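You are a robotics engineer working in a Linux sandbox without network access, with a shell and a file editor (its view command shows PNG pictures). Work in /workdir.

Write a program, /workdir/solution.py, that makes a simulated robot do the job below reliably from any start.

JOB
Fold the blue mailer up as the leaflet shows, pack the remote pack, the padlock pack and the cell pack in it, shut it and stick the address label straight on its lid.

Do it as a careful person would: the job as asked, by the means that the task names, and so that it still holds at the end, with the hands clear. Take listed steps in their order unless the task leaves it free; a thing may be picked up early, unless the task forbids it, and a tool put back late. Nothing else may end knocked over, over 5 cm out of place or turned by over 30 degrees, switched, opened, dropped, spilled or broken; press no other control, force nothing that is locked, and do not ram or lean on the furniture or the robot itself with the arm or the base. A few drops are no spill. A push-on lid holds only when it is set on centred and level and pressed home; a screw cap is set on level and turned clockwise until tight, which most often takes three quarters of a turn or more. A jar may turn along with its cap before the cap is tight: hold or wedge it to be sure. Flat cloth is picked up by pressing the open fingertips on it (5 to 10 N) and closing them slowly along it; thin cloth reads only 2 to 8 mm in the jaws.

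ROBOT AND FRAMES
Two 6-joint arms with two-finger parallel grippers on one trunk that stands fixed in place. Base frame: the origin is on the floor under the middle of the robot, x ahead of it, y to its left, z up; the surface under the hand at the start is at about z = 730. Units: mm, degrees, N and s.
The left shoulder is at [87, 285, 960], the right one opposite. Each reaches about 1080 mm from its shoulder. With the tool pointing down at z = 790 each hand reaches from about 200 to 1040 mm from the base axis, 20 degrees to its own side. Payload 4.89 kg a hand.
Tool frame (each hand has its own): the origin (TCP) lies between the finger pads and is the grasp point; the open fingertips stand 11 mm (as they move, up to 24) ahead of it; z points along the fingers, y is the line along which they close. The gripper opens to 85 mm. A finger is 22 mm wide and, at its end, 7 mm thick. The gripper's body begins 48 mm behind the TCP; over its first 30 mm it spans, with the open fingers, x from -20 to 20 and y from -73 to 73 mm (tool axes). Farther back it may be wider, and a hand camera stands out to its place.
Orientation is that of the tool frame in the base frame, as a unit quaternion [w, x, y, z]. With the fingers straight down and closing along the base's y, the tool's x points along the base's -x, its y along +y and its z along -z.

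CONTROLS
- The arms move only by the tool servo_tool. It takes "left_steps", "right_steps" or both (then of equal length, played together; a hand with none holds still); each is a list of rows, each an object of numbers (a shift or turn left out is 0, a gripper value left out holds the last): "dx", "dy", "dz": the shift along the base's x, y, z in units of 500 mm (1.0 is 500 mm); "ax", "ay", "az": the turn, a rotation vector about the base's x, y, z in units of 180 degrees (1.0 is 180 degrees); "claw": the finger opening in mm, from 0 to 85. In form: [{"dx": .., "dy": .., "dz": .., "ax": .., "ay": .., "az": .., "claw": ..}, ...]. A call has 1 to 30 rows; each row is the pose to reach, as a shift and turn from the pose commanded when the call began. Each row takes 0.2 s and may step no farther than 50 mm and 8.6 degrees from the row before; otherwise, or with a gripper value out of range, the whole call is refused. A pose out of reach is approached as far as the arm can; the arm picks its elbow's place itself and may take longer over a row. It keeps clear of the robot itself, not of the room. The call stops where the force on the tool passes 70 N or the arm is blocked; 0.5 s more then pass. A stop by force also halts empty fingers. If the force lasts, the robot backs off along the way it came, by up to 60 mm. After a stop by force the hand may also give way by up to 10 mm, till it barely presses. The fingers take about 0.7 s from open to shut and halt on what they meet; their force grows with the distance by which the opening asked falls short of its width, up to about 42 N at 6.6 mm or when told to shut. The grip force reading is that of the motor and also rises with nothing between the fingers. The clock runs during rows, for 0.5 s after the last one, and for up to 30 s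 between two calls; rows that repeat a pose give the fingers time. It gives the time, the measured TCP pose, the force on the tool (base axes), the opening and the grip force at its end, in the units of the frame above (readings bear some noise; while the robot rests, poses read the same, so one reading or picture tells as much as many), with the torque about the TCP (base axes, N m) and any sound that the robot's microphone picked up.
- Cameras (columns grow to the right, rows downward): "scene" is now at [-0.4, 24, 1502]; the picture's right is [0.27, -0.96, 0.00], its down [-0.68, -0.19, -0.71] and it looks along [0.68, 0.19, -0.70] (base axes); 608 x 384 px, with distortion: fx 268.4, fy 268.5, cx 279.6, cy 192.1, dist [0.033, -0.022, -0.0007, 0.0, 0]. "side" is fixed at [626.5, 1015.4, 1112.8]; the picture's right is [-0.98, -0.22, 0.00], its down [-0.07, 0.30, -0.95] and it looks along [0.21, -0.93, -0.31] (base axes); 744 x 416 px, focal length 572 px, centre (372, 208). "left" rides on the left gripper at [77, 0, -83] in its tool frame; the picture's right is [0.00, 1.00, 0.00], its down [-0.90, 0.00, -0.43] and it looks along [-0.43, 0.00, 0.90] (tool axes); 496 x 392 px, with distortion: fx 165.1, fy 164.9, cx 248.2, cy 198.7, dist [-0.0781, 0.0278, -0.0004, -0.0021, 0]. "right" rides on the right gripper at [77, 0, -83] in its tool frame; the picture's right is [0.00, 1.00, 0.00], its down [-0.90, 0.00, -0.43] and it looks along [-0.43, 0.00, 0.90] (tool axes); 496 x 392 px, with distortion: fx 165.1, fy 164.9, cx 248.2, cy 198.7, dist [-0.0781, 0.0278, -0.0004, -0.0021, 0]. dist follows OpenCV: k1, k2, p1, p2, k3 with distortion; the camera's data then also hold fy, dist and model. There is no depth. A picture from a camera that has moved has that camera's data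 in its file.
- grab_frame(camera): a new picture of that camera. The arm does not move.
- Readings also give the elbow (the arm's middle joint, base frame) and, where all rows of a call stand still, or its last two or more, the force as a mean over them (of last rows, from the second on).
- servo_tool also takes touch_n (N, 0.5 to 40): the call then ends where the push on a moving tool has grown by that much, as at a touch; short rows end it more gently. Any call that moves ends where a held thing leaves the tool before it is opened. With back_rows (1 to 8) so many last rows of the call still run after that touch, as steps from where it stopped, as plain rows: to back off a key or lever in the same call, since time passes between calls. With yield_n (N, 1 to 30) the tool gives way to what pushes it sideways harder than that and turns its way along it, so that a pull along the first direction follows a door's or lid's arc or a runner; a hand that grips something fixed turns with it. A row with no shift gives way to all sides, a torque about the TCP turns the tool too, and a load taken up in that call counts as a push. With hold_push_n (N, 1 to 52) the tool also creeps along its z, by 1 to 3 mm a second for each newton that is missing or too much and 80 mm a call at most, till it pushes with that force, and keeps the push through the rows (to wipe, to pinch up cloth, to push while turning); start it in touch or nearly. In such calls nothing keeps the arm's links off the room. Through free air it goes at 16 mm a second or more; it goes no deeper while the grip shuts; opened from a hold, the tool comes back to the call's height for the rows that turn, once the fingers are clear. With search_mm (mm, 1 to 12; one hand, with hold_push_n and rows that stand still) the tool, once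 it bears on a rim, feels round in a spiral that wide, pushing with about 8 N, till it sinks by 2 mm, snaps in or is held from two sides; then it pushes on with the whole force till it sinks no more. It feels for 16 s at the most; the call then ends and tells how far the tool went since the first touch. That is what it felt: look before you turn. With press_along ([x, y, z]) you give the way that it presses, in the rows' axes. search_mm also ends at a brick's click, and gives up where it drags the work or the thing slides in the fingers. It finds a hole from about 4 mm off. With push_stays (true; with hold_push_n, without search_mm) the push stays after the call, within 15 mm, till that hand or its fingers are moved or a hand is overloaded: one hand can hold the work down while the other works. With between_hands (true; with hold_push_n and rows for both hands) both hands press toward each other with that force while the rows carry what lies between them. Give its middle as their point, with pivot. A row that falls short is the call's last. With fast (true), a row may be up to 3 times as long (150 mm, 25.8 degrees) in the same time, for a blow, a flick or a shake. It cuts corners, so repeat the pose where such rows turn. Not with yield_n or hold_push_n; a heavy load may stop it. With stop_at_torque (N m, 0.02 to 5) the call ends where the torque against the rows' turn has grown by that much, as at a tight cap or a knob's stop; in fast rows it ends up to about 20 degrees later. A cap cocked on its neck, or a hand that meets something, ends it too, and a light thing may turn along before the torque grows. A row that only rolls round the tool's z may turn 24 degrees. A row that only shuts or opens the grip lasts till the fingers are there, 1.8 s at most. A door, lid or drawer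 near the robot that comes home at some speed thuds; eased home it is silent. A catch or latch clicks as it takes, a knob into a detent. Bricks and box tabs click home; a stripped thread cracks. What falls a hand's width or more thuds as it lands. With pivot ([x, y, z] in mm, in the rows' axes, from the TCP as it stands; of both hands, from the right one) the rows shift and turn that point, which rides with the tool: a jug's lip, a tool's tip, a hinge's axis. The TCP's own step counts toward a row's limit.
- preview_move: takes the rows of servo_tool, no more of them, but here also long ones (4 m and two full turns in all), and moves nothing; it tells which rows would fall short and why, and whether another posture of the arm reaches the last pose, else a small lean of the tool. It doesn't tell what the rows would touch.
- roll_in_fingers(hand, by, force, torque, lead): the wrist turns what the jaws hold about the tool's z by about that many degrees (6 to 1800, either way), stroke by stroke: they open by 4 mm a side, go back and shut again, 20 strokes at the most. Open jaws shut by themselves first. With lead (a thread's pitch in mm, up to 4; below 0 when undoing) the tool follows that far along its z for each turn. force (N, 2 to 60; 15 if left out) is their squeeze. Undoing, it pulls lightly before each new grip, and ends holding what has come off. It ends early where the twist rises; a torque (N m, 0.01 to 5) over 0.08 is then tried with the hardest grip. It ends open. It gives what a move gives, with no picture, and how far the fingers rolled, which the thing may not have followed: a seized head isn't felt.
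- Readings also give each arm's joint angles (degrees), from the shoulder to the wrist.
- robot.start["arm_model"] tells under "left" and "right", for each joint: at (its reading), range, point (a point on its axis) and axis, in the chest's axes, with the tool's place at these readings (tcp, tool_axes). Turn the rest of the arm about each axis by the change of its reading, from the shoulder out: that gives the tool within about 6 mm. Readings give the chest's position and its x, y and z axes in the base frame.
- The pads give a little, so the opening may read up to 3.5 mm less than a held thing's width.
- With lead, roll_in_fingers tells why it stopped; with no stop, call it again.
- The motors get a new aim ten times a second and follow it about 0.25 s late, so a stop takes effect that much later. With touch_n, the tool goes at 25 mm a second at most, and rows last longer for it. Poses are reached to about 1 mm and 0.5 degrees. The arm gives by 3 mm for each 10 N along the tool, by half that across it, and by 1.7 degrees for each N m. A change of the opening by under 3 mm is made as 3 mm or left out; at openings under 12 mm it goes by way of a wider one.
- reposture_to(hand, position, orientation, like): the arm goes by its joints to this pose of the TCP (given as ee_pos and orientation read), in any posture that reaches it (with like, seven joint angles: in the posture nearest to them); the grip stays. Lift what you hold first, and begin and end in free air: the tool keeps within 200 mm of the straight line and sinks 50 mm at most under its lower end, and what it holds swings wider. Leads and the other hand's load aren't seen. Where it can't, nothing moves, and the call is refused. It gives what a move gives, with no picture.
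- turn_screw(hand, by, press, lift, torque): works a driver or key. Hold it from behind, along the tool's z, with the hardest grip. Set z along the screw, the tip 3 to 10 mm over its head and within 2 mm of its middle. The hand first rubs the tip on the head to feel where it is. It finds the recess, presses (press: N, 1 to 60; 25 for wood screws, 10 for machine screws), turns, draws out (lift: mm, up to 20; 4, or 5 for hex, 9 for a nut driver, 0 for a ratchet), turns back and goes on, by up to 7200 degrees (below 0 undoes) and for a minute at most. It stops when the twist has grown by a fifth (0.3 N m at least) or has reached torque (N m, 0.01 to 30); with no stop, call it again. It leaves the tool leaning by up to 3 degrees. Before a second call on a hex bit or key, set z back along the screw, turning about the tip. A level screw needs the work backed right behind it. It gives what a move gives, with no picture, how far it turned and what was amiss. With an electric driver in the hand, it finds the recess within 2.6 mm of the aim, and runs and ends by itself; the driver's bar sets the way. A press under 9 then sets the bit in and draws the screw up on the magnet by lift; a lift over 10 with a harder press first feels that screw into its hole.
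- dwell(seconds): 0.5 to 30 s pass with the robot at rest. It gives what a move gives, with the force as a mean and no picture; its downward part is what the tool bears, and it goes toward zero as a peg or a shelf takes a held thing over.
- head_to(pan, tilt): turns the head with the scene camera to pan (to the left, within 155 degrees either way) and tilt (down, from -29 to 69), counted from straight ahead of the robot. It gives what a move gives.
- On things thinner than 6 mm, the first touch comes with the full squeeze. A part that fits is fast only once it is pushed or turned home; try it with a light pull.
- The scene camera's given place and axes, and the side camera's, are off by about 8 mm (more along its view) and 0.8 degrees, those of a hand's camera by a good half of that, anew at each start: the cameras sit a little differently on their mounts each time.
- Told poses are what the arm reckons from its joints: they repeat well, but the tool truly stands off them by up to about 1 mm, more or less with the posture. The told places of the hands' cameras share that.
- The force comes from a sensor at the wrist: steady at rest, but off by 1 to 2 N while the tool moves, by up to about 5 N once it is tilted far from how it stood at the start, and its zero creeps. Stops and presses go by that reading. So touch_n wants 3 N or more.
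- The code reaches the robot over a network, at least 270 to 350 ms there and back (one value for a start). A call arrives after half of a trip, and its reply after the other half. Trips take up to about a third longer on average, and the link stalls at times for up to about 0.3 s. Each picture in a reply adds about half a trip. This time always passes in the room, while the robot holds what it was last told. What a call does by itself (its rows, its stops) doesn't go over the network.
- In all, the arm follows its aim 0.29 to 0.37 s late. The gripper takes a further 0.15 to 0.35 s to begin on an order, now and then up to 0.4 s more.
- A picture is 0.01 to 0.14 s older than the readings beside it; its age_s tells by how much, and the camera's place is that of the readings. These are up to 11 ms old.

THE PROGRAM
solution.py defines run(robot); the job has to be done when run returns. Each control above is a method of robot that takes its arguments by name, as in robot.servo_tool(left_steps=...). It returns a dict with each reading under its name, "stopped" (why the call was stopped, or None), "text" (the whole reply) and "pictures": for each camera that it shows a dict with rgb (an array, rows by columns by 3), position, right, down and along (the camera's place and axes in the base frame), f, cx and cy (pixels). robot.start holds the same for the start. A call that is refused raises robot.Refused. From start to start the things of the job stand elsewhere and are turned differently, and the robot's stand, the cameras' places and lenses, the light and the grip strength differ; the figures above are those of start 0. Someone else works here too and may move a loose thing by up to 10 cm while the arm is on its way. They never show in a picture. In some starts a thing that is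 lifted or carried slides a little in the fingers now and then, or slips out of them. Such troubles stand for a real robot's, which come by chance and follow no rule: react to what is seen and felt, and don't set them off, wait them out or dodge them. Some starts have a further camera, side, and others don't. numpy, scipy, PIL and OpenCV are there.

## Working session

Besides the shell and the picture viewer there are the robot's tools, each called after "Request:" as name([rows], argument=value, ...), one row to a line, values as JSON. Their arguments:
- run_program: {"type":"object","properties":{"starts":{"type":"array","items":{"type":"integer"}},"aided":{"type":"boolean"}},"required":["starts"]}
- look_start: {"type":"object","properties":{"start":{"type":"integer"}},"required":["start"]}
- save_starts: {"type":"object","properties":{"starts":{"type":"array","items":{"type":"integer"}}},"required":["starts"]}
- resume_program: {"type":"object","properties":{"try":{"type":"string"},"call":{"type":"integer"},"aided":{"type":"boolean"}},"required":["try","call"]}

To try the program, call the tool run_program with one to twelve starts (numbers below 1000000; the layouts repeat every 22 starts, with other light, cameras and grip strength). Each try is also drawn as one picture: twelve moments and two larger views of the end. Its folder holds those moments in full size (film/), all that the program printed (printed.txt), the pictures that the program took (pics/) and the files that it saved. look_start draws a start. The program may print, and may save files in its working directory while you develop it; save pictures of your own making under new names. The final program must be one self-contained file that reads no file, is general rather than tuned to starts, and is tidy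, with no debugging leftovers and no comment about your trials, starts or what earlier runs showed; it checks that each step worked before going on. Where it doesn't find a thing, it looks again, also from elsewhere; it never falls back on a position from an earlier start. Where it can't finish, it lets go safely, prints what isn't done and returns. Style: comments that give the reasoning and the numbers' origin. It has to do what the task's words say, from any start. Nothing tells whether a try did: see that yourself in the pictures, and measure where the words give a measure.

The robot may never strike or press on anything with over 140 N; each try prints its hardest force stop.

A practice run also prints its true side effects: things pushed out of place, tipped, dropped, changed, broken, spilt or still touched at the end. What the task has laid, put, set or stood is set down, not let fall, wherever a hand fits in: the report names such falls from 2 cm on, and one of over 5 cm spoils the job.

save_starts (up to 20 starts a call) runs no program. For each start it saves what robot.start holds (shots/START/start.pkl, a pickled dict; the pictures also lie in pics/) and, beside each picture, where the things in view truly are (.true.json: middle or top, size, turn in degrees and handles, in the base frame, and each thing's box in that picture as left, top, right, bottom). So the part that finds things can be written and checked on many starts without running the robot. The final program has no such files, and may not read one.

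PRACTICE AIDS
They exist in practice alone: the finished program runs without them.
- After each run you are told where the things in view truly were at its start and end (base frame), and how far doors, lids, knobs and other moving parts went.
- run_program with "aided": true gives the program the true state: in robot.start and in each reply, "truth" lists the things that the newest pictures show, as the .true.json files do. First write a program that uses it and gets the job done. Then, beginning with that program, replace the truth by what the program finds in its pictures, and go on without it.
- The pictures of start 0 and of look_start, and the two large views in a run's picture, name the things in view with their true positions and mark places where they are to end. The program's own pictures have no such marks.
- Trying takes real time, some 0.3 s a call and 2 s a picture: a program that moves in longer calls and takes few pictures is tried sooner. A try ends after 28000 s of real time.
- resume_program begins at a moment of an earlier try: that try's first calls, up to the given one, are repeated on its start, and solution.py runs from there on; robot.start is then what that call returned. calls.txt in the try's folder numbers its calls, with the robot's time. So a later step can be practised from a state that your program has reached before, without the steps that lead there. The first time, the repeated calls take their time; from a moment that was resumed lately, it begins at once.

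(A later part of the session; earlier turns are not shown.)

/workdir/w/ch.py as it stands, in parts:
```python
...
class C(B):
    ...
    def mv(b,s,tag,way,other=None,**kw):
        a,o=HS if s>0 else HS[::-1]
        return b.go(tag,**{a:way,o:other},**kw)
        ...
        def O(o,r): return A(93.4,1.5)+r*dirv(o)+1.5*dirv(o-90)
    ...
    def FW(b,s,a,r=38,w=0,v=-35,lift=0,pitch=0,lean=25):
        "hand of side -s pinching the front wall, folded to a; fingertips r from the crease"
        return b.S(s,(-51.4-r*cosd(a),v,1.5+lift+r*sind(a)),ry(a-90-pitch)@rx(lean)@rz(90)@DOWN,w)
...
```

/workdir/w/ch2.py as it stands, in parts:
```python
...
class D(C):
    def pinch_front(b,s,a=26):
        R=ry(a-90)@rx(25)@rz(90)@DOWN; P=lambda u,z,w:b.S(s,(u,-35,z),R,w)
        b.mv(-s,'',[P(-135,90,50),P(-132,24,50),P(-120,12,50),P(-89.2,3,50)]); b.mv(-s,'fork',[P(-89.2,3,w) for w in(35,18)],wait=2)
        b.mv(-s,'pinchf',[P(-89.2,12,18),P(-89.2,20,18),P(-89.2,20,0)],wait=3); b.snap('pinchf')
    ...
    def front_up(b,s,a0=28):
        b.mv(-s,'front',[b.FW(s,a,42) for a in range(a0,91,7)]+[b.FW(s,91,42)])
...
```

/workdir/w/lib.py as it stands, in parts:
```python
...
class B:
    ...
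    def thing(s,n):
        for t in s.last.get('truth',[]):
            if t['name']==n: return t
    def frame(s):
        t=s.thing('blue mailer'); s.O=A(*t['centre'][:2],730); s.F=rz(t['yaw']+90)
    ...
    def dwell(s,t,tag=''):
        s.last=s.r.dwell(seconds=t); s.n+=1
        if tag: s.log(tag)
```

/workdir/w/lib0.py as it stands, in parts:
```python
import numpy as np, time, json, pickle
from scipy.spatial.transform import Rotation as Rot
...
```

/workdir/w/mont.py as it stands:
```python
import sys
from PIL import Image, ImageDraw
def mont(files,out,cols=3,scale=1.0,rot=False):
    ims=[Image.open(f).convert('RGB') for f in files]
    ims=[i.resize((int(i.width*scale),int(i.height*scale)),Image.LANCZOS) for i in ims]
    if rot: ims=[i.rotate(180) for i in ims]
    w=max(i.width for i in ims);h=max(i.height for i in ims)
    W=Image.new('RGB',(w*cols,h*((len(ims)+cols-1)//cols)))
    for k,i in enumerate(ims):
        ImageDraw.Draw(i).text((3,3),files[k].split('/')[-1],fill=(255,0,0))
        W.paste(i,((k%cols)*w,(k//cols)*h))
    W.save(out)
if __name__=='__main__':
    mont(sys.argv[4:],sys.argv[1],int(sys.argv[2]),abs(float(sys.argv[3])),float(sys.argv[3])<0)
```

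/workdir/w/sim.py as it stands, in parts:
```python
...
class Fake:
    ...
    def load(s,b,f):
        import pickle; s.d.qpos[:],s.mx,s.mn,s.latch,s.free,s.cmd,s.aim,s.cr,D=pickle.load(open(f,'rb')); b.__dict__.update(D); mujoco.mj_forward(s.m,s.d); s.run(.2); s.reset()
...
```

```bash
cd /workdir; w/lg | sed -E 's/ (R|L)(I|O|T)=(88|89|90)//g' | cut -c1-200
```

```text
/workdir/runs/024_start2
#0 start L(-89,35,20)F(-2,-4,2)w4 R(121,-194,98)F(0,0,-1)w0 M(6,0,2)y-1 t1 f=21
#2 bu0 L(-94,34,20)F(-2,-3,1)w4 R(157,-105,37)F(1,-2,-1)w0 M(2,1,2)y-1 b=39 f=22
#3 bu80 L(-94,34,19)F(-2,-4,0)w4 R(84,-104,107)F(0,-1,-1)w0 M(2,0,2)y-1 RlidW=4 b=79 f=22 lid=2
#4 bu105 L(-94,34,20)F(-3,-3,1)w4 R(53,-69,54)F(3,-2,2)w0 M(1,0,1)y-1 b=103 f=23
#5 over L(-95,34,20)F(-6,-1,1)w4 R(19,-69,41)F(7,-4,3)w0 M(-1,-1,1)y-2 RbE=-3 b=138 f=24
#6 held L(-95,34,20)F(-6,-2,0)w4 R(18,-69,40)F(3,-3,3)w0 M(-1,-1,1)y-2 RbE=-6 b=139 f=24
#9 rest L(-94,34,20)F(-2,-4,0)w4 R(83,-68,42)F(0,0,0)w0 M(1,-1,2)y-2 b=80 f=23
#10 over L(-95,34,20)F(-5,-2,0)w4 R(19,-69,41)F(5,-2,3)w0 M(0,-1,1)y-2 RbE=-3 b=138 f=23
#11 held L(-95,34,20)F(-5,-2,0)w4 R(18,-68,41)F(4,-2,2)w0 M(0,-1,1)y-2 RbE=-6 b=139 f=23
#14 rest L(-94,34,20)F(-2,-4,1)w4 R(84,-68,43)F(-1,0,-1)w0 M(1,-1,2)y-2 b=80 f=23
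#15 over L(-95,34,20)F(-5,-3,0)w4 R(18,-69,41)F(5,-2,2)w0 M(-1,-2,1)y-2 RbE=-3 b=138 f=23
#16 held L(-95,34,20)F(-5,-3,0)w4 R(17,-68,40)F(4,-2,2)w0 M(-1,-2,1)y-2 RbE=-6 b=139 f=23
#19 rest L(-94,34,20)F(-1,-4,1)w4 R(84,-68,43)F(0,0,-1)w0 M(1,-2,2)y-2 b=81 f=23
#20 buoff L(-94,34,20)F(-1,-4,1)w4 R(86,-174,47)F(0,1,0)w0 M(1,-2,2)y-2 f=23
#21 front L(-49,35,49)F(3,-1,9)w4 R(85,-175,47)F(0,0,-1)w0 M(8,2,1)y-1 b=78 f=85
#23 fear90 L(-49,35,49)F(3,-1,10)w4 R(-23,-92,31)F(0,-2,0)w0 M(6,2,1)y-1 RfE=93 b=78 f=87
#24 fear L(-51,36,49)F(-2,3,11)w4 R(-36,-62,33)F(6,-5,1)w0 M(2,1,1)y-2 RfE=172 b=78 f=88
#25 fearoff L(-50,36,49)F(0,2,11)w4 R(-15,-160,57)F(0,0,-1)w0 M(2,1,1)y-2 RfE=92 b=78 f=89
#27 bear90 L(-50,36,49)F(1,1,10)w4 R(23,-92,18)F(0,-1,-1)w0 M(2,1,1)y-2 RbE=94 RfE=92 b=83 f=89
#28 bear L(-50,36,49)F(0,1,10)w4 R(42,-57,17)F(-2,-1,-1)w0 M(3,2,1)y-1 RbE=172 RfE=92 b=70 f=89
#29 bearoff L(-50,36,49)F(0,2,11)w4 R(16,-160,45)F(0,1,-1)w0 M(3,2,1)y-1 RbE=90 RfE=92 b=70 f=89
#31 nudge L(-49,37,48)F(1,4,9)w5 R(64,-81,50)F(2,-4,0)w0 M(7,9,1)y4 RbE=90 RfE=92 RlidW=31 b=75 f=89
#32 nudgeoff L(-50,36,47)F(0,1,7)w3 R(65,-176,84)F(-1,0,-1)w0 M(2,3,1)y0 RbE=90 RfE=92 RlidW=12 b=65 f=90
#33 lifted L(-83,34,67)F(-1,-3,-1)w3 R(-14,-249,7)F(-1,0,0)w0 M(3,2,29)y-1 t7 RfE=92 f=36
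#34 under L(-82,35,67)F(-1,-3,-1)w3 R(-14,-209,7)F(0,0,-1)w0 M(3,2,29)y-1 t7 RbE=90 RfE=92 f=36
#35 lower L(-50,35,47)F(2,-1,7)w4 R(-15,-208,13)F(0,-1,-2)w0 M(4,2,1)y-1 RI=5 RO=10 RT=6 RfE=92 b=67 f=88
#36 up L(-50,35,47)F(2,-1,6)w4 R(0,-100,108)F(0,-1,0)w0 M(4,2,1)y-1 RI=6 RO=83 RT=7 RbE=90 RfE=92 RlidW=12 b=67 f=88
#37 open L(-50,35,47)F(2,0,6)w4 R(1,-120,84)F(0,0,0)w68 M(4,2,1)y-1 RI=4 RO=85 RT=5 RbE=90 RfE=92 RlidW=12 b=67 f=88
#38 x50 L(-50,35,47)F(1,0,7)w4 R(1,-77,73)F(0,-2,1)w68 M(4,2,1)y-1 RI=13 RT=34 RbE=90 RfE=92 RlidW=12 b=67 f=88
#39 two L(-50,35,47)F(2,0,6)w4 R(1,-73,69)F(0,0,2)w69 M(4,2,1)y-1 RI=13 RT=42 RbE=90 RfE=92 RlidW=12 b=67 f=88
#40 x135 L(-50,35,47)F(1,-1,7)w4 R(1,-75,34)F(0,0,2)w42 M(4,2,1)y-1 RI=65 RT=72 RbE=92 RfE=92 RlidW=12 b=67 f=88
#41 down L(-50,35,47)F(1,0,7)w4 R(1,-78,10)F(0,2,1)w35 M(4,2,1)y-1 RT=69 RbE=89 RfE=92 RlidW=12 b=66 f=88
#42 w28 L(-50,35,47)F(1,0,7)w4 R(1,-81,9)F(-1,2,0)w28 M(3,2,1)y-1 RI=95 RT=68 RbE=89 RfE=91 RlidW=12 b=66 f=89
#43 w22 L(-50,35,47)F(1,-1,7)w4 R(1,-84,10)F(-1,3,1)w22 M(3,2,1)y-1 RI=102 RT=66 RbE=89 RfE=89 RlidW=12 b=66 f=89
#44 w16 L(-50,34,47)F(0,-2,7)w4 R(0,-86,9)F(-1,4,-1)w17 M(3,1,1)y-1 RI=108 RT=64 RbE=90 RfE=89 RlidW=12 b=66 f=89
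#45 w10 L(-50,34,47)F(0,-3,7)w4 R(0,-88,9)F(-1,6,0)w12 M(2,1,1)y-1 RI=114 RT=63 RbE=90 RfE=90 RlidW=12 b=66 f=89
#46 w0 L(-50,34,47)F(0,-3,7)w4 R(-1,-90,9)F(-1,4,0)w9 M(2,1,1)y-1 RI=119 RT=61 RbE=90 RfE=90 RlidW=12 b=66 f=89
#48 open L(-50,34,47)F(0,-3,7)w4 R(0,-90,9)F(0,1,0)w30 M(2,1,1)y-1 RI=115 RT=54 RbE=89 RfE=90 RlidW=12 b=66 f=89
#49 away L(-50,34,47)F(1,-3,7)w4 R(0,-90,85)F(0,0,0)w30 M(2,1,1)y-1 RI=68 RO=51 RT=37 RbE=85 RfE=90 RlidW=12 b=66 f=89
#50   (left) L(-50,34,48)F(-1,-1,1)w3 R(1,-88,72)F(0,0,1)w0 STOP:stopped in row 4 (right hand): the held thing left the tool; M(2,1,2)y-1 RI=77 RO=34 RT=43 RbE=85 RfE=90 RlidW=12 b=66 f=89
    ~~~~^^^^^^^^^^^^^^^^^^^^^^^^^^^^^^^
  File "/workdir/w/ch.py", line 10, in mv
    return b.go(tag,**{a:way,o:other},**kw)
           ~~~~^^^^^^^^^^^^^^^^^^^^^^^^^^^^
  File "/workdir/w/lib.py", line 80, in go
    s.log('  (left)'); i=min(N-1,i+int(st.split()[1])-1)
                                   ~~~^^^^^^^^^^^^^^^
ValueError: invalid literal for int() with base 10: 'in'
```

```bash
cd /workdir
python3 - <<'E'
import pickle,json,glob
for n in range(22):
    S={}
    for f in glob.glob(f'shots/{n}/pics/*.true.json'):
        j=json.load(open(f)); j=j if isinstance(j,list) else j.get('things',j)
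        for t in j: S[t['name']]=t
    c=lambda k:tuple(int(x) for x in S[k]['centre'][:2])+(int(S[k].get('yaw',0)+(90 if k in('blue mailer','address label') else 0)),) if k in S else None
    print(n,c('blue mailer'),c('green lead'),c('remote pack'),c('padlock pack'),c('cell pack'),c('address label'))
E
sed -i "s/i=min(N-1,i+int(st.split()\[1\])-1)/i=min(N-1,i+int(re.search(r'row (\\\\d+)',st)[1])-1)/; s/^import numpy as np, time/import re, numpy as np, time/" w/lib.py; grep -n "re.search" w/lib.py
```

```text
0 (742, 211, 28) (727, -120, 0) (671, 32, 67) (775, -34, 85) (976, 58, -58) (851, 463, 28)
1 (754, 283, -14) (777, -120, 0) (760, -53, 91) (923, 15, -31) (1010, 44, 101) (970, 467, 14)
2 (773, 171, -1) (727, -170, 0) (723, -89, -84) (910, -1, 45) (658, 10, -90) (926, 446, 18)
3 (752, 160, -13) (727, -170, 0) (691, -87, -99) (924, -86, 93) (839, -70, 85) (914, 462, -8)
4 (753, 316, 5) (777, -70, 0) (691, 101, -3) (770, 15, -48) (1008, 184, -40) (940, 577, -23)
5 (705, 253, 9) (727, -120, 0) (650, 16, -17) (793, -25, -109) (881, 30, 25) (896, 514, -12)
6 (719, 258, 18) (727, -120, 0) (674, -10, 82) (832, -5, 17) (907, 72, -165) (929, 530, -32)
7 (721, 291, -2) (727, -120, 0) (668, -15, -164) (784, -17, 52) (911, 76, -170) (931, 506, -20)
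8 (745, 193, 12) (727, -170, 0) (668, -13, -169) (923, -51, -127) (787, -80, 26) (851, 433, -4)
9 (778, 244, 8) (777, -120, 0) (716, -25, 165) (904, 3, 1) (974, -17, 75) (873, 482, 1)
10 (697, 234, -17) (727, -120, 0) (682, -34, 48) (900, 20, 167) (1001, -31, 122) (835, 485, 3)
11 (698, 237, 13) (727, -120, 0) (667, -30, -154) (791, -17, 23) (919, 64, 59) (901, 533, -15)
12 (761, 234, 16) (777, -120, 0) (730, -49, -88) (848, -30, 26) (994, 86, 52) (922, 485, 24)
13 (765, 232, 9) (727, -170, 0) (977, -37, 136) (867, -7, -96) (695, -70, 22) (854, 461, 6)
14 (731, 232, 10) None (713, -38, -44) (932, -4, 21) (912, 75, -178) (846, 529, -6)
15 (774, 244, 6) (777, -120, 0) (752, -38, -81) (1009, 105, -144) (924, 28, -158) (871, 520, 5)
16 (787, 301, 22) (777, -70, 0) (729, 35, -31) (820, 8, -107) (986, 87, 153) (938, 551, 11)
17 (799, 290, -12) (777, -70, 0) (695, 24, 134) (886, 45, -35) (1047, 106, 151) (915, 544, -2)
18 (720, 237, 15) (727, -120, 0) (879, 20, -121) (779, -25, -76) (967, 62, 1) (878, 468, 14)
19 (736, 186, 3) (727, -170, 0) (688, -94, 90) (653, 20, -80) (940, -58, 112) (858, 438, 16)
20 (759, 250, 3) (777, -120, 0) (705, -30, 86) (909, -1, 8) (1025, 16, -132) (908, 458, 21)
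21 (820, 278, -4) (777, -70, 0) (927, 103, -67) (1030, 75, -101) (707, 92, -47) (987, 522, -11)
80:                s.log('  (left)'); i=min(N-1,i+int(re.search(r'row (\d+)',st)[1])-1)
```

```bash
cd /workdir; cat > solution.py <<'E'
import sys; sys.path.insert(0,'/workdir/w')
from ch2 import *
def run(robot):
    b=D(robot); b.frame(); T=b.T; s=-1
    g=b.thing('green lead'); edge=(g['centre'][0] if g else 727)-122
    W=lambda x,y,z,R,w=85:(A(x,y,z),R,w)
    c=b.O.copy()
    try:
        b.go(right=W(560,-250,1000,DOWN))
        for yaw,h in((-45,230),(45,230),(0,170)):
            d=rz(yaw)@A(45,0,0); b.go(left=W(c[0]+d[0],c[1]+d[1],730+h,rz(yaw)@DOWN)); b.pic('left')
        b.pic('scene'); b.frame()
        R=rz(90)@DOWN
        b.go(left=[T((20,0,40),R,85),T((20,0,8),R,85)]); b.go('press',left=T((20,0,-.5),R,85),step=3,wait=1)
        O0,a0=b.O.copy(),np.degrees(np.arctan2(b.F[1,0],b.F[0,0])); O1=A(edge+78,c[1]+8,730); way=[]
        for f in np.linspace(0,1,12)[1:]:
            b.O=O0+(O1-O0)*f; b.F=rz(a0*(1-f)); way.append(T((20,0,-.5),R,85))
        b.go('drag',left=way,step=15,wait=1); b.go('up',left=T((20,0,60),R,85)); b.go(left=T((30,0,170),DOWN,85)); b.pic('left'); b.log('after'); b.frame()
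        b.pinch_front(s); b.pic('left'); b.front_up(s); b.pic('left')
        F=lambda a,w=0:b.FW(s,a,42,w)
        b.mv(1,'to',[F(a) for a in list(range(91,141,7))+[141]],wait=1); b.dwell(4,'held')
        b.mv(1,'',[F(a) for a in range(141,100,-7)]); b.mv(1,'',F(100,20),wait=2)
        b.mv(1,'top of band',[F(a,20) for a in range(100,88,-3)]+[F(88,w) for w in(26,32,38,44)],wait=2)
        b.mv(1,'',F(88,44)); b.mv(1,'in',[F(a,44) for a in(80,70,60,50,40)]); b.mv(1,'bottom of band',[F(a,44) for a in(50,60,70,75)],wait=2)
        b.go(left=b.FW(s,90,150,44))
        for yaw in (0,50): b.go(right=W(760,-10,950,rz(yaw)@ry(-10)@DOWN)); b.pic('right')
    except Stop: pass
E
```

```text
(no output)
```

Request:
run_program(starts=[1,7,18,20,12], aided=true)

```text
start 1: the program ran to its end; ended at 70 s after 33 calls; force stops 0; side effects: none; picture: runs/025_start1/film.png
truly, at the start (base frame, mm): blue mailer middle [754.0, 283.0, 731.0], turned -104.0 degrees; remote pack middle [760.0, -53.0, 739.0], turned 91.0 degrees; blue mailer inside top [758.0, 282.0, 733.0], turned -104.0 degrees; padlock pack middle [923.0, 15.0, 738.0], turned -31.0 degrees; cell pack middle [1010.0, 44.0, 738.0], turned 101.0 degrees; address label middle [970.0, 467.0, 806.0], turned -76.0 degrees; blue mailer left front ear middle [701.0, 412.0, 731.0], turned to -0.0 degrees (shut 90.0, open 0.0); green lead middle [777.0, -120.0, 734.0]; blue mailer front wall middle [674.0, 302.0, 731.0], turned to 0.0 degrees (shut 90.0, open 0.0); black lead middle [777.0, -225.0, 734.0]; blue mailer right inner wall middle [709.0, 95.0, 731.0], turned to -0.0 degrees (shut 90.0, open 0.0); blue mailer right front ear middle [648.0, 193.0, 731.0], turned to -0.0 degrees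 (shut 90.0, open 0.0); blue mailer left outer wall middle [783.0, 405.0, 731.0], turned to -0.0 degrees (shut 90.0, open 0.0); green plug middle [878.0, -94.0, 737.0], turned -90.0 degrees; green plug middle [878.0, -146.0, 737.0], turned -90.0 degrees; blue mailer left wall top middle [791.0, 439.0, 731.0], turned to -0.0 degrees (shut 90.0, open 0.0)
truly, at the end (base frame, mm): blue mailer middle [741.0, 292.0, 732.0], turned -101.0 degrees; remote pack middle [760.0, -53.0, 739.0], turned 91.0 degrees; blue mailer inside top [745.0, 291.0, 733.0], turned -101.0 degrees; padlock pack middle [923.0, 15.0, 738.0], turned -31.0 degrees; cell pack middle [1010.0, 44.0, 738.0], turned 101.0 degrees; address label middle [970.0, 467.0, 806.0], turned -76.0 degrees; blue mailer front wall middle [678.0, 305.0, 760.0], turned to 65.9 degrees (shut 90.0, open 0.0); blue mailer left front ear middle [700.0, 415.0, 759.0], turned to -1.1 degrees (shut 90.0, open 0.0); blue mailer left outer wall middle [765.0, 415.0, 732.0], turned to 0.0 degrees (shut 90.0, open 0.0); blue mailer right front ear middle [656.0, 194.0, 759.0], turned to -1.1 degrees (shut 90.0, open 0.0); blue mailer left wall top middle [772.0, 449.0, 732.0], turned to 0.2 degrees (shut 90.0, open 0.0); blue mailer back wall middle [823.0, 276.0, 732.0], turned to -0.0 degrees (shut 90.0, open 0.0); blue mailer left back ear middle [843.0, 387.0, 732.0], turned to 1.2 degrees (shut 90.0, open 0.0); blue mailer left inner wall middle [779.0, 482.0, 732.0], turned to 0.1 degrees (shut 90.0, open 0.0); blue mailer right outer wall middle [717.0, 169.0, 732.0], turned to 0.0 degrees (shut 90.0, open 0.0); green lead middle [777.0, -120.0, 734.0]
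truly, parts that move: blue mailer left front ear turns from 90 (shut) to 0 (open) degrees: -0 at the start, -11.7 to -0 on the way, -1.1 at the end; blue mailer front wall turns from 90 (shut) to 0 (open) degrees: 0 at the start, 0 to 142.1 on the way, 65.9 at the end; blue mailer right inner wall turns from 90 (shut) to 0 (open) degrees: -0 at the start, -0 to -0 on the way, -0 at the end; blue mailer right front ear turns from 90 (shut) to 0 (open) degrees: -0 at the start, -11.7 to -0 on the way, -1.1 at the end; blue mailer left outer wall turns from 90 (shut) to 0 (open) degrees: -0 at the start, -0 to 1 on the way, 0 at the end; blue mailer left wall top turns from 90 (shut) to 0 (open) degrees: -0 at the start, -0 to 0.2 on the way, 0.2 at the end; blue mailer left inner wall turns from 90 (shut) to 0 (open) degrees: -0 at the start, -0 to 0.1 on the way, 0.1 at the end; blue mailer back wall turns from 90 (shut) to 0 (open) degrees: -0 at the start, -0 to 1.9 on the way, -0 at the end

start 7: the program ran to its end; ended at 30 s after 15 calls; force stops 0; side effects: none; picture: runs/025_start7/film.png
truly, at the start (base frame, mm): blue mailer middle [721.0, 291.0, 731.0], turned -92.0 degrees; remote pack middle [668.0, -15.0, 739.0], turned -164.0 degrees; blue mailer inside top [725.0, 291.0, 733.0], turned -92.0 degrees; padlock pack middle [784.0, -17.0, 738.0], turned 52.0 degrees; cell pack middle [911.0, 76.0, 738.0], turned -170.0 degrees; address label middle [931.0, 506.0, 806.0], turned -110.0 degrees; blue mailer left front ear middle [643.0, 407.0, 731.0], turned to -0.0 degrees (shut 90.0, open 0.0); blue mailer front wall middle [638.0, 294.0, 731.0], turned to 0.0 degrees (shut 90.0, open 0.0); blue mailer left outer wall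 middle [725.0, 416.0, 731.0], turned to -0.0 degrees (shut 90.0, open 0.0); blue mailer left wall top middle [727.0, 451.0, 731.0], turned to -0.0 degrees (shut 90.0, open 0.0); blue mailer left inner wall middle [728.0, 484.0, 731.0], turned to -0.0 degrees (shut 90.0, open 0.0); green lead middle [727.0, -120.0, 734.0]; blue mailer right front ear middle [635.0, 182.0, 731.0], turned to -0.0 degrees (shut 90.0, open 0.0); black lead middle [727.0, -225.0, 734.0]; blue mailer left back ear middle [806.0, 400.0, 731.0], turned to 0.0 degrees (shut 90.0, open 0.0); blue mailer back wall middle [804.0, 288.0, 731.0], turned to -0.0 degrees (shut 90.0, open 0.0)
truly, at the end (base frame, mm): blue mailer middle [693.0, 297.0, 731.0], turned -91.0 degrees; remote pack middle [668.0, -15.0, 739.0], turned -164.0 degrees; blue mailer inside top [697.0, 297.0, 733.0], turned -91.0 degrees; padlock pack middle [784.0, -17.0, 738.0], turned 52.0 degrees; cell pack middle [911.0, 76.0, 738.0], turned -170.0 degrees; address label middle [931.0, 506.0, 806.0], turned -110.0 degrees; blue mailer front wall middle [611.0, 299.0, 732.0], turned to 0.0 degrees (shut 90.0, open 0.0); blue mailer left front ear middle [613.0, 411.0, 732.0], turned to 0.0 degrees (shut 90.0, open 0.0); blue mailer right front ear middle [610.0, 186.0, 732.0], turned to 0.0 degrees (shut 90.0, open 0.0); blue mailer left outer wall middle [695.0, 422.0, 732.0], turned to 0.0 degrees (shut 90.0, open 0.0); blue mailer left wall top middle [696.0, 457.0, 732.0], turned to -0.0 degrees (shut 90.0, open 0.0); blue mailer left inner wall middle [696.0, 491.0, 732.0], turned to -0.0 degrees (shut 90.0, open 0.0); blue mailer right outer wall middle [692.0, 172.0, 732.0], turned to 0.0 degrees (shut 90.0, open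 0.0); blue mailer back wall middle [776.0, 296.0, 731.0], turned to -0.0 degrees (shut 90.0, open 0.0); blue mailer left back ear middle [776.0, 409.0, 732.0], turned to 0.0 degrees (shut 90.0, open 0.0); blue mailer right wall top middle [691.0, 138.0, 732.0], turned to -0.0 degrees (shut 90.0, open 0.0)
truly, parts that move: blue mailer left front ear turns from 90 (shut) to 0 (open) degrees: -0 at the start, -0 to -0 on the way, 0 at the end; blue mailer front wall turns from 90 (shut) to 0 (open) degrees: 0 at the start, 0 to 0 on the way, 0 at the end; blue mailer left outer wall turns from 90 (shut) to 0 (open) degrees: -0 at the start, -0 to -0 on the way, 0 at the end; blue mailer left wall top turns from 90 (shut) to 0 (open) degrees: -0 at the start, -0 to -0 on the way, -0 at the end; blue mailer left inner wall turns from 90 (shut) to 0 (open) degrees: -0 at the start, -0 to -0 on the way, -0 at the end; blue mailer right front ear turns from 90 (shut) to 0 (open) degrees: -0 at the start, -0 to -0 on the way, 0 at the end; blue mailer left back ear turns from 90 (shut) to 0 (open) degrees: 0 at the start, 0 to 0 on the way, 0 at the end; blue mailer back wall turns from 90 (shut) to 0 (open) degrees: -0 at the start, -0 to -0 on the way, -0 at the end

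start 18: the program ran to its end; ended at 70 s after 33 calls; force stops 0; side effects: none; picture: runs/025_start18/film.png
truly, at the start (base frame, mm): blue mailer middle [720.0, 237.0, 731.0], turned -75.0 degrees; remote pack middle [879.0, 20.0, 739.0], turned -121.0 degrees; blue mailer inside top [724.0, 238.0, 733.0], turned -75.0 degrees; padlock pack middle [779.0, -25.0, 738.0], turned -76.0 degrees; cell pack middle [967.0, 62.0, 738.0], turned 1.0 degrees; address label middle [878.0, 468.0, 806.0], turned -76.0 degrees; blue mailer left front ear middle [612.0, 324.0, 731.0], turned to -0.0 degrees (shut 90.0, open 0.0); blue mailer left wall top middle [678.0, 391.0, 731.0], turned to -0.0 degrees (shut 90.0, open 0.0); blue mailer left outer wall middle [688.0, 357.0, 731.0], turned to -0.0 degrees (shut 90.0, open 0.0); blue mailer left inner wall middle [669.0, 424.0, 731.0], turned to -0.0 degrees (shut 90.0, open 0.0); blue mailer left back ear middle [769.0, 367.0, 731.0], turned to 0.0 degrees (shut 90.0, open 0.0); blue mailer front wall middle [641.0, 215.0, 731.0], turned to 0.0 degrees (shut 90.0, open 0.0); blue mailer back wall middle [801.0, 259.0, 731.0], turned to -0.0 degrees (shut 90.0, open 0.0); blue mailer left lid wing middle [851.0, 381.0, 731.0], turned to 0.0 degrees (shut 90.0, open 0.0); green lead middle [727.0, -120.0, 734.0]; blue mailer right front ear middle [672.0, 107.0, 731.0], turned to -0.0 degrees (shut 90.0, open 0.0)
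truly, at the end (base frame, mm): blue mailer middle [696.0, 241.0, 732.0], turned -83.0 degrees; remote pack middle [879.0, 20.0, 739.0], turned -121.0 degrees; blue mailer inside top [700.0, 241.0, 733.0], turned -83.0 degrees; padlock pack middle [779.0, -25.0, 738.0], turned -76.0 degrees; cell pack middle [967.0, 62.0, 738.0], turned 1.0 degrees; address label middle [878.0, 468.0, 806.0], turned -76.0 degrees; blue mailer front wall middle [632.0, 233.0, 760.0], turned to 64.8 degrees (shut 90.0, open 0.0); blue mailer left front ear middle [619.0, 345.0, 758.0], turned to -1.1 degrees (shut 90.0, open 0.0); blue mailer left outer wall middle [681.0, 365.0, 732.0], turned to 0.0 degrees (shut 90.0, open 0.0); blue mailer left wall top middle [677.0, 399.0, 732.0], turned to 0.0 degrees (shut 90.0, open 0.0); blue mailer right front ear middle [645.0, 121.0, 758.0], turned to -1.1 degrees (shut 90.0, open 0.0); blue mailer back wall middle [779.0, 250.0, 732.0], turned to -0.0 degrees (shut 90.0, open 0.0); blue mailer left back ear middle [764.0, 362.0, 732.0], turned to 0.0 degrees (shut 90.0, open 0.0); blue mailer right inner wall middle [719.0, 48.0, 732.0], turned to -0.0 degrees (shut 90.0, open 0.0); blue mailer left inner wall middle [673.0, 433.0, 732.0], turned to -0.0 degrees (shut 90.0, open 0.0); green plug middle [828.0, -94.0, 737.0], turned -90.0 degrees
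truly, parts that move: blue mailer left front ear turns from 90 (shut) to 0 (open) degrees: -0 at the start, -6.9 to -0 on the way, -1.1 at the end; blue mailer left wall top turns from 90 (shut) to 0 (open) degrees: -0 at the start, -0 to -0 on the way, 0 at the end; blue mailer left outer wall turns from 90 (shut) to 0 (open) degrees: -0 at the start, -0 to 0.1 on the way, 0 at the end; blue mailer left inner wall turns from 90 (shut) to 0 (open) degrees: -0 at the start, -0 to -0 on the way, -0 at the end; blue mailer left back ear turns from 90 (shut) to 0 (open) degrees: 0 at the start, 0 to 0 on the way, 0 at the end; blue mailer front wall turns from 90 (shut) to 0 (open) degrees: 0 at the start, 0 to 139.8 on the way, 64.8 at the end; blue mailer back wall turns from 90 (shut) to 0 (open) degrees: -0 at the start, -0 to 1.2 on the way, -0 at the end; blue mailer left lid wing turns from 90 (shut) to 0 (open) degrees: 0 at the start, 0 to 0 on the way, 0 at the end

start 20: the program ran to its end; ended at 70 s after 33 calls; force stops 0; side effects: none; picture: runs/025_start20/film.png
truly, at the start (base frame, mm): blue mailer middle [759.0, 250.0, 731.0], turned -87.0 degrees; remote pack middle [705.0, -30.0, 739.0], turned 86.0 degrees; blue mailer inside top [763.0, 250.0, 733.0], turned -87.0 degrees; padlock pack middle [909.0, -1.0, 738.0], turned 8.0 degrees; cell pack middle [1025.0, 16.0, 738.0], turned -132.0 degrees; address label middle [908.0, 458.0, 806.0], turned -69.0 degrees; blue mailer left front ear middle [672.0, 358.0, 731.0], turned to -0.0 degrees (shut 90.0, open 0.0); blue mailer left inner wall middle [749.0, 443.0, 731.0], turned to -0.0 degrees (shut 90.0, open 0.0); blue mailer left wall top middle [751.0, 409.0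, 731.0], turned to -0.0 degrees (shut 90.0, open 0.0); blue mailer left outer wall middle [753.0, 374.0, 731.0], turned to -0.0 degrees (shut 90.0, open 0.0); green lead middle [777.0, -120.0, 734.0]; black lead middle [777.0, -225.0, 734.0]; blue mailer front wall middle [677.0, 245.0, 731.0], turned to 0.0 degrees (shut 90.0, open 0.0); blue mailer left back ear middle [835.0, 366.0, 731.0], turned to 0.0 degrees (shut 90.0, open 0.0); blue mailer right inner wall middle [770.0, 56.0, 731.0], turned to -0.0 degrees (shut 90.0, open 0.0); white lead middle [776.0, -330.0, 734.0]
truly, at the end (base frame, mm): blue mailer middle [741.0, 257.0, 732.0], turned -89.0 degrees; remote pack middle [705.0, -30.0, 739.0], turned 86.0 degrees; blue mailer inside top [745.0, 257.0, 733.0], turned -89.0 degrees; padlock pack middle [909.0, -1.0, 738.0], turned 8.0 degrees; cell pack middle [1025.0, 16.0, 738.0], turned -132.0 degrees; address label middle [908.0, 458.0, 806.0], turned -69.0 degrees; blue mailer front wall middle [677.0, 256.0, 760.0], turned to 64.6 degrees (shut 90.0, open 0.0); blue mailer left front ear middle [675.0, 368.0, 758.0], turned to -1.1 degrees (shut 90.0, open 0.0); blue mailer left outer wall middle [740.0, 382.0, 732.0], turned to 0.0 degrees (shut 90.0, open 0.0); blue mailer right front ear middle [678.0, 143.0, 758.0], turned to -1.1 degrees (shut 90.0, open 0.0); blue mailer left wall top middle [740.0, 416.0, 732.0], turned to 0.0 degrees (shut 90.0, open 0.0); blue mailer back wall middle [825.0, 257.0, 732.0], turned to -0.0 degrees (shut 90.0, open 0.0); blue mailer left back ear middle [822.0, 370.0, 732.0], turned to 0.2 degrees (shut 90.0, open 0.0); blue mailer right inner wall middle [744.0, 63.0, 732.0], turned to -0.0 degrees (shut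 90.0, open 0.0); blue mailer left inner wall middle [739.0, 450.0, 732.0], turned to -0.0 degrees (shut 90.0, open 0.0); green lead middle [777.0, -120.0, 734.0]
truly, parts that move: blue mailer left front ear turns from 90 (shut) to 0 (open) degrees: -0 at the start, -6.7 to -0 on the way, -1.1 at the end; blue mailer left inner wall turns from 90 (shut) to 0 (open) degrees: -0 at the start, -0 to -0 on the way, -0 at the end; blue mailer left wall top turns from 90 (shut) to 0 (open) degrees: -0 at the start, -0 to -0 on the way, 0 at the end; blue mailer left outer wall turns from 90 (shut) to 0 (open) degrees: -0 at the start, -0 to 0.3 on the way, 0 at the end; blue mailer front wall turns from 90 (shut) to 0 (open) degrees: 0 at the start, 0 to 139.6 on the way, 64.6 at the end; blue mailer left back ear turns from 90 (shut) to 0 (open) degrees: 0 at the start, 0 to 0.2 on the way, 0.2 at the end; blue mailer right inner wall turns from 90 (shut) to 0 (open) degrees: -0 at the start, -0 to -0 on the way, -0 at the end; blue mailer back wall turns from 90 (shut) to 0 (open) degrees: -0 at the start, -0 to 1.5 on the way, -0 at the end

start 12: the program ran to its end; ended at 71 s after 33 calls; force stops 0; side effects: none; picture: runs/025_start12/film.png
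truly, at the start (base frame, mm): blue mailer middle [761.0, 234.0, 731.0], turned -74.0 degrees; remote pack middle [730.0, -49.0, 739.0], turned -88.0 degrees; blue mailer inside top [764.0, 235.0, 733.0], turned -74.0 degrees; padlock pack middle [848.0, -30.0, 738.0], turned 26.0 degrees; cell pack middle [994.0, 86.0, 738.0], turned 52.0 degrees; address label middle [922.0, 485.0, 806.0], turned -66.0 degrees; blue mailer left front ear middle [652.0, 321.0, 731.0], turned to -0.0 degrees (shut 90.0, open 0.0); blue mailer left inner wall middle [709.0, 421.0, 731.0], turned to -0.0 degrees (shut 90.0, open 0.0); blue mailer left wall top middle [718.0, 388.0, 731.0], turned to -0.0 degrees (shut 90.0, open 0.0); green lead middle [777.0, -120.0, 734.0]; blue mailer right front ear middle [712.0, 104.0, 731.0], turned to -0.0 degrees (shut 90.0, open 0.0); blue mailer left outer wall middle [727.0, 355.0, 731.0], turned to -0.0 degrees (shut 90.0, open 0.0); black lead middle [777.0, -225.0, 734.0]; blue mailer right inner wall middle [812.0, 48.0, 731.0], turned to -0.0 degrees (shut 90.0, open 0.0); blue mailer front wall middle [681.0, 212.0, 731.0], turned to 0.0 degrees (shut 90.0, open 0.0); blue mailer right wall top middle [803.0, 80.0, 731.0], turned to -0.0 degrees (shut 90.0, open 0.0)
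truly, at the end (base frame, mm): blue mailer middle [746.0, 237.0, 732.0], turned -79.0 degrees; remote pack middle [730.0, -49.0, 739.0], turned -88.0 degrees; blue mailer inside top [750.0, 238.0, 733.0], turned -79.0 degrees; padlock pack middle [848.0, -30.0, 738.0], turned 26.0 degrees; cell pack middle [994.0, 86.0, 738.0], turned 52.0 degrees; address label middle [922.0, 485.0, 806.0], turned -66.0 degrees; blue mailer front wall middle [682.0, 225.0, 760.0], turned to 64.5 degrees (shut 90.0, open 0.0); blue mailer left front ear middle [661.0, 336.0, 758.0], turned to -1.1 degrees (shut 90.0, open 0.0); blue mailer left outer wall middle [723.0, 360.0, 732.0], turned to 0.0 degrees (shut 90.0, open 0.0); blue mailer right front ear middle [703.0, 115.0, 758.0], turned to -1.1 degrees (shut 90.0, open 0.0); blue mailer left wall top middle [716.0, 394.0, 732.0], turned to 0.0 degrees (shut 90.0, open 0.0); blue mailer back wall middle [828.0, 253.0, 732.0], turned to -0.0 degrees (shut 90.0, open 0.0); blue mailer right inner wall middle [782.0, 47.0, 732.0], turned to -0.0 degrees (shut 90.0, open 0.0); blue mailer left back ear middle [805.0, 363.0, 732.0], turned to 0.3 degrees (shut 90.0, open 0.0); blue mailer left inner wall middle [710.0, 428.0, 732.0], turned to -0.0 degrees (shut 90.0, open 0.0); blue mailer right wall top middle [776.0, 80.0, 732.0], turned to 0.0 degrees (shut 90.0, open 0.0)
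truly, parts that move: blue mailer left front ear turns from 90 (shut) to 0 (open) degrees: -0 at the start, -6.5 to -0 on the way, -1.1 at the end; blue mailer left inner wall turns from 90 (shut) to 0 (open) degrees: -0 at the start, -0 to -0 on the way, -0 at the end; blue mailer left wall top turns from 90 (shut) to 0 (open) degrees: -0 at the start, -0 to -0 on the way, 0 at the end; blue mailer right front ear turns from 90 (shut) to 0 (open) degrees: -0 at the start, -6.5 to -0 on the way, -1.1 at the end; blue mailer left outer wall turns from 90 (shut) to 0 (open) degrees: -0 at the start, -0 to 0.3 on the way, 0 at the end; blue mailer right inner wall turns from 90 (shut) to 0 (open) degrees: -0 at the start, -0 to -0 on the way, -0 at the end; blue mailer front wall turns from 90 (shut) to 0 (open) degrees: 0 at the start, 0 to 139.3 on the way, 64.5 at the end; blue mailer right wall top turns from 90 (shut) to 0 (open) degrees: -0 at the start, -0 to -0 on the way, 0 at the end
```

```bash
cd /workdir; for i in 5 4 3 2 1; do w/lg $i | sed -E 's/ R\([^ ]*//' | cut -c1-150; done
```

```text
/workdir/runs/025_start1
#10 press L(20,0,2)F(-1,0,7)w86 M(0,0,1)y-14 
#11 drag L(21,-1,2)F(2,-2,5)w86 M(11,-2,1)y-9 
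#12 up L(20,0,60)F(0,0,-1)w85 M(10,-2,2)y-9 
#14 after L(29,0,170)F(0,0,-1)w85 M(10,-2,2)y-9 
#16 fork L(-100,35,-6)F(-33,-2,-26)w23 M(0,0,2)y-9 
#17 pinchf L(-89,34,21)F(-1,-2,-2)w4 M(16,3,4)y-9 t2 b=2 f=15
#19 front L(-51,36,52)F(-4,1,20)w7 M(25,6,1)y-8 f=66
#21 to L(-19,36,37)F(8,-1,20)w3 M(-12,4,1)y-10 LfE=-7 RfE=-7 f=141
#22 held L(-19,36,36)F(8,-1,17)w3 M(-12,4,1)y-9 LfE=-12 RfE=-12 f=142
#25 top of band L(-53,35,44)F(2,-1,0)w44 M(1,3,2)y-12 f=83
#27 in L(-84,34,28)F(0,-1,-2)w44 M(-2,3,2)y-11 f=60
#28 bottom of band L(-63,35,42)F(1,-1,-1)w44 M(-2,3,2)y-11 f=66
/workdir/runs/025_start12
#10 press L(20,0,3)F(-1,1,7)w86 M(0,0,1)y16 
#11 drag L(22,0,2)F(2,0,6)w86 M(14,-6,1)y11 
#12 up L(20,0,60)F(1,0,0)w85 M(13,-6,2)y11 
#14 after L(30,0,170)F(1,0,0)w85 M(13,-6,2)y11 
#16 fork L(-89,35,3)F(1,0,2)w18 M(2,1,3)y10 t1 
#17 pinchf L(-89,35,20)F(2,-1,4)w4 M(3,0,3)y11 t2 b=2 f=20
#19 front L(-49,35,46)F(1,1,6)w4 M(3,1,1)y11 f=88
#21 to L(-19,35,31)F(0,2,5)w4 M(-1,1,1)y11 LfE=-4 RfE=-4 f=139
#22 held L(-18,35,31)F(1,3,4)w3 M(-1,1,1)y11 LfE=-6 RfE=-6 f=139
#25 top of band L(-53,35,43)F(1,0,1)w44 M(4,1,2)y10 f=81
#27 in L(-84,35,29)F(2,-1,3)w44 M(0,1,2)y11 f=60
#28 bottom of band L(-62,35,42)F(1,-1,0)w44 M(0,1,2)y11 f=64
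/workdir/runs/025_start18
#10 press L(20,0,2)F(-1,0,6)w86 M(1,0,1)y15 
#11 drag L(21,0,2)F(1,-1,6)w86 M(14,-5,1)y7 
#12 up L(20,0,60)F(0,0,0)w85 M(13,-4,2)y7 
#14 after L(30,1,170)F(0,0,0)w85 M(13,-4,2)y7 
#16 fork L(-91,35,2)F(-1,-6,-4)w19 M(1,0,3)y7 t1 
#17 pinchf L(-89,36,21)F(5,-6,0)w3 M(2,1,3)y7 t1 f=23
#19 front L(-50,35,45)F(2,-2,4)w3 M(3,0,1)y7 f=89
#21 to L(-19,36,30)F(2,1,8)w3 M(-1,0,1)y7 LfE=-5 RfE=-5 f=139
#22 held L(-19,36,30)F(3,1,7)w3 M(-1,0,1)y7 LfE=-7 RfE=-7 f=140
#25 top of band L(-53,35,44)F(1,-2,1)w44 M(4,0,2)y6 f=81
#27 in L(-84,36,29)F(4,-5,0)w44 M(0,0,2)y7 f=59
#28 bottom of band L(-63,35,42)F(2,-3,0)w44 M(0,0,2)y7 f=65
/workdir/runs/025_start20
#10 press L(20,1,3)F(-2,0,8)w86 M(0,0,1)y3 
#11 drag L(21,-1,2)F(2,-2,6)w86 M(9,-3,1)y1 
#12 up L(19,0,60)F(0,0,0)w85 M(8,-2,2)y1 
#14 after L(30,0,170)F(0,-1,0)w85 M(8,-2,2)y1 
#16 fork L(-90,35,3)F(0,-1,-3)w19 M(1,0,3)y1 t1 
#17 pinchf L(-89,36,20)F(3,-1,0)w4 M(2,0,3)y1 t1 f=21
#19 front L(-50,35,45)F(0,1,3)w3 M(2,1,1)y1 f=89
#21 to L(-19,35,30)F(-2,2,7)w4 M(0,1,1)y1 LfE=-4 RfE=-4 f=139
#22 held L(-18,35,30)F(-1,2,6)w3 M(0,1,1)y1 LfE=-7 RfE=-7 f=140
#25 top of band L(-53,35,44)F(0,1,0)w44 M(4,1,2)y0 f=81
#27 in L(-84,35,29)F(2,0,-1)w44 M(0,1,2)y1 f=59
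#28 bottom of band L(-63,35,42)F(0,0,-1)w44 M(0,1,2)y1 f=65
/workdir/runs/025_start7
#10 press L(20,0,3)F(-2,0,7)w86 M(0,0,1)y-2 
#11 drag L(21,0,2)F(3,0,5)w86 M(11,-2,1)y-1 
#12 up L(20,0,60)F(0,0,-1)w85 M(10,-2,1)y-1 
#14 after L(30,0,170)F(0,0,0)w85 M(10,-2,1)y-1 
#15 SHORT  L(-135,35,73)F(2,-2,2)w50 |left hand out of reach, approached as far as the arm can: row 17 (row 17: the arm would meet the robot's body; s
```

```bash
cd /workdir
tail -24 runs/025_start7/text.txt | cut -c1-600; grep -h "left_joint" runs/025_start18/text.txt | sed -n 10,16p; cat runs/010_start2/log.txt | head -5 | cut -c1-150; ls runs/025_start12/pics
```

```text
head pan, tilt: [17.1, 44.3]
#15 
time_s: 30.1
left_ee_pos: [542.1, 343.3, 811.7]
left_orientation: [0.496, 0.672, 0.499, 0.232]
left_contact_force: [1.9, -2.3, 1.5]
left_ft_torque: [0.23, 0.3, 0.18]
left_grip_width: 50.4
left_grip_force: 0.1
left_joint angles: [-33.4, 57.6, 0.0, 148.3, 253.2, 36.1, -115.2]
left_elbow: [363.2, 611.7, 1187.8]
left hand out of reach, approached as far as the arm can: row 17 (row 17: the arm would meet the robot's body; short by 16.0 mm and 0.0 degrees)
right_ee_pos: [559.9, -249.3, 1000.3]
right_orientation: [-0.001, 0.0, 1.0, 0.0]
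right_contact_force: [0.8, 0.7, 0.1]
right_ft_torque: [-0.1, 0.12, 0.0]
right_grip_width: 85.3
right_grip_force: 0.0
right_joint angles: [4.1, 6.1, 0.0, 104.8, 110.8, 90.0, 4.1]
right_elbow: [105.1, -410.1, 1383.0]
left joints allow a turn about the tool's z of: [60.0, -290.0]
chest position: [0.1, 0.2, 959.8]
chest axes: [[1.0, 0.0001, 0.0], [-0.0001, 1.0, 0.0], [0.0, 0.0, 1.0]]
head pan, tilt: [17.1, 44.3]
left_joint angles: [-12.0, 69.1, 0.0, 133.0, 264.9, 60.2, -92.4]
left_joint angles: [-12.4, 69.0, 0.0, 133.8, 265.2, 59.9, -92.6]
left_joint angles: [-12.4, 66.4, 0.0, 135.0, 264.7, 59.9, -92.6]
left_joint angles: [-10.0, 30.2, 0.0, 111.7, 139.9, 64.6, -93.2]
left_joint angles: [-9.0, 59.3, 0.0, 59.1, 67.1, 66.6, -91.6]
left_joint angles: [-9.4, 36.0, 0.0, 97.3, 116.2, 65.6, -92.7]
left_joint angles: [-9.4, 33.4, 0.0, 103.0, 125.3, 65.7, -92.7]
#3 press t8 L[-221.1   39.8  150.4] F[-1.5 -2.5 -0.3] w0 R[ 70.  -29.6   8.5] F[-3.1 -1.5 11.6] w86
      M[0. 0. 1.] y-1 t0 LbE=0 LlidW=0 RO=0 RT=-0 RbE=0 RfE=0 RlidW=0 b=-0 f=0 lid=0
#4 drag t11 L[-260.4   69.9  100.6] F[-1.1 -2.5 -0.5] w0 R[-18.1  -0.5   8.1] F[ 3.7 -2.5  8.9] w86
      M[-85.5  27.5   2. ] y-1 t0 LbE=0 LlidW=0 RO=0 RT=-0 RbE=0 RfE=0 RlidW=0 b=-0 f=0 lid=0
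#5 press t13 L[-175.2   42.3  100.8] F[-1.5 -2.7 -0.5] w0 R[ 68.4 -27.8   7.7] F[-0.9 -2.  20.6] w87
000_left.json
000_left.png
000_right.json
000_right.png
000_scene.json
000_scene.png
000_side.json
000_side.png
004_left.json
004_left.png
006_left.json
006_left.png
009_left.json
009_left.png
010_scene.json
010_scene.png
018_left.json
018_left.png
023_left.json
023_left.png
026_left.json
026_left.png
041_right.json
041_right.png
044_right.json
044_right.png
```

```bash
cd /workdir; python3 w/mont.py w/m.jpg 3 1 $(ls runs/025_start12/pics/*.png | tail -9)
```

```text
(no output)
```

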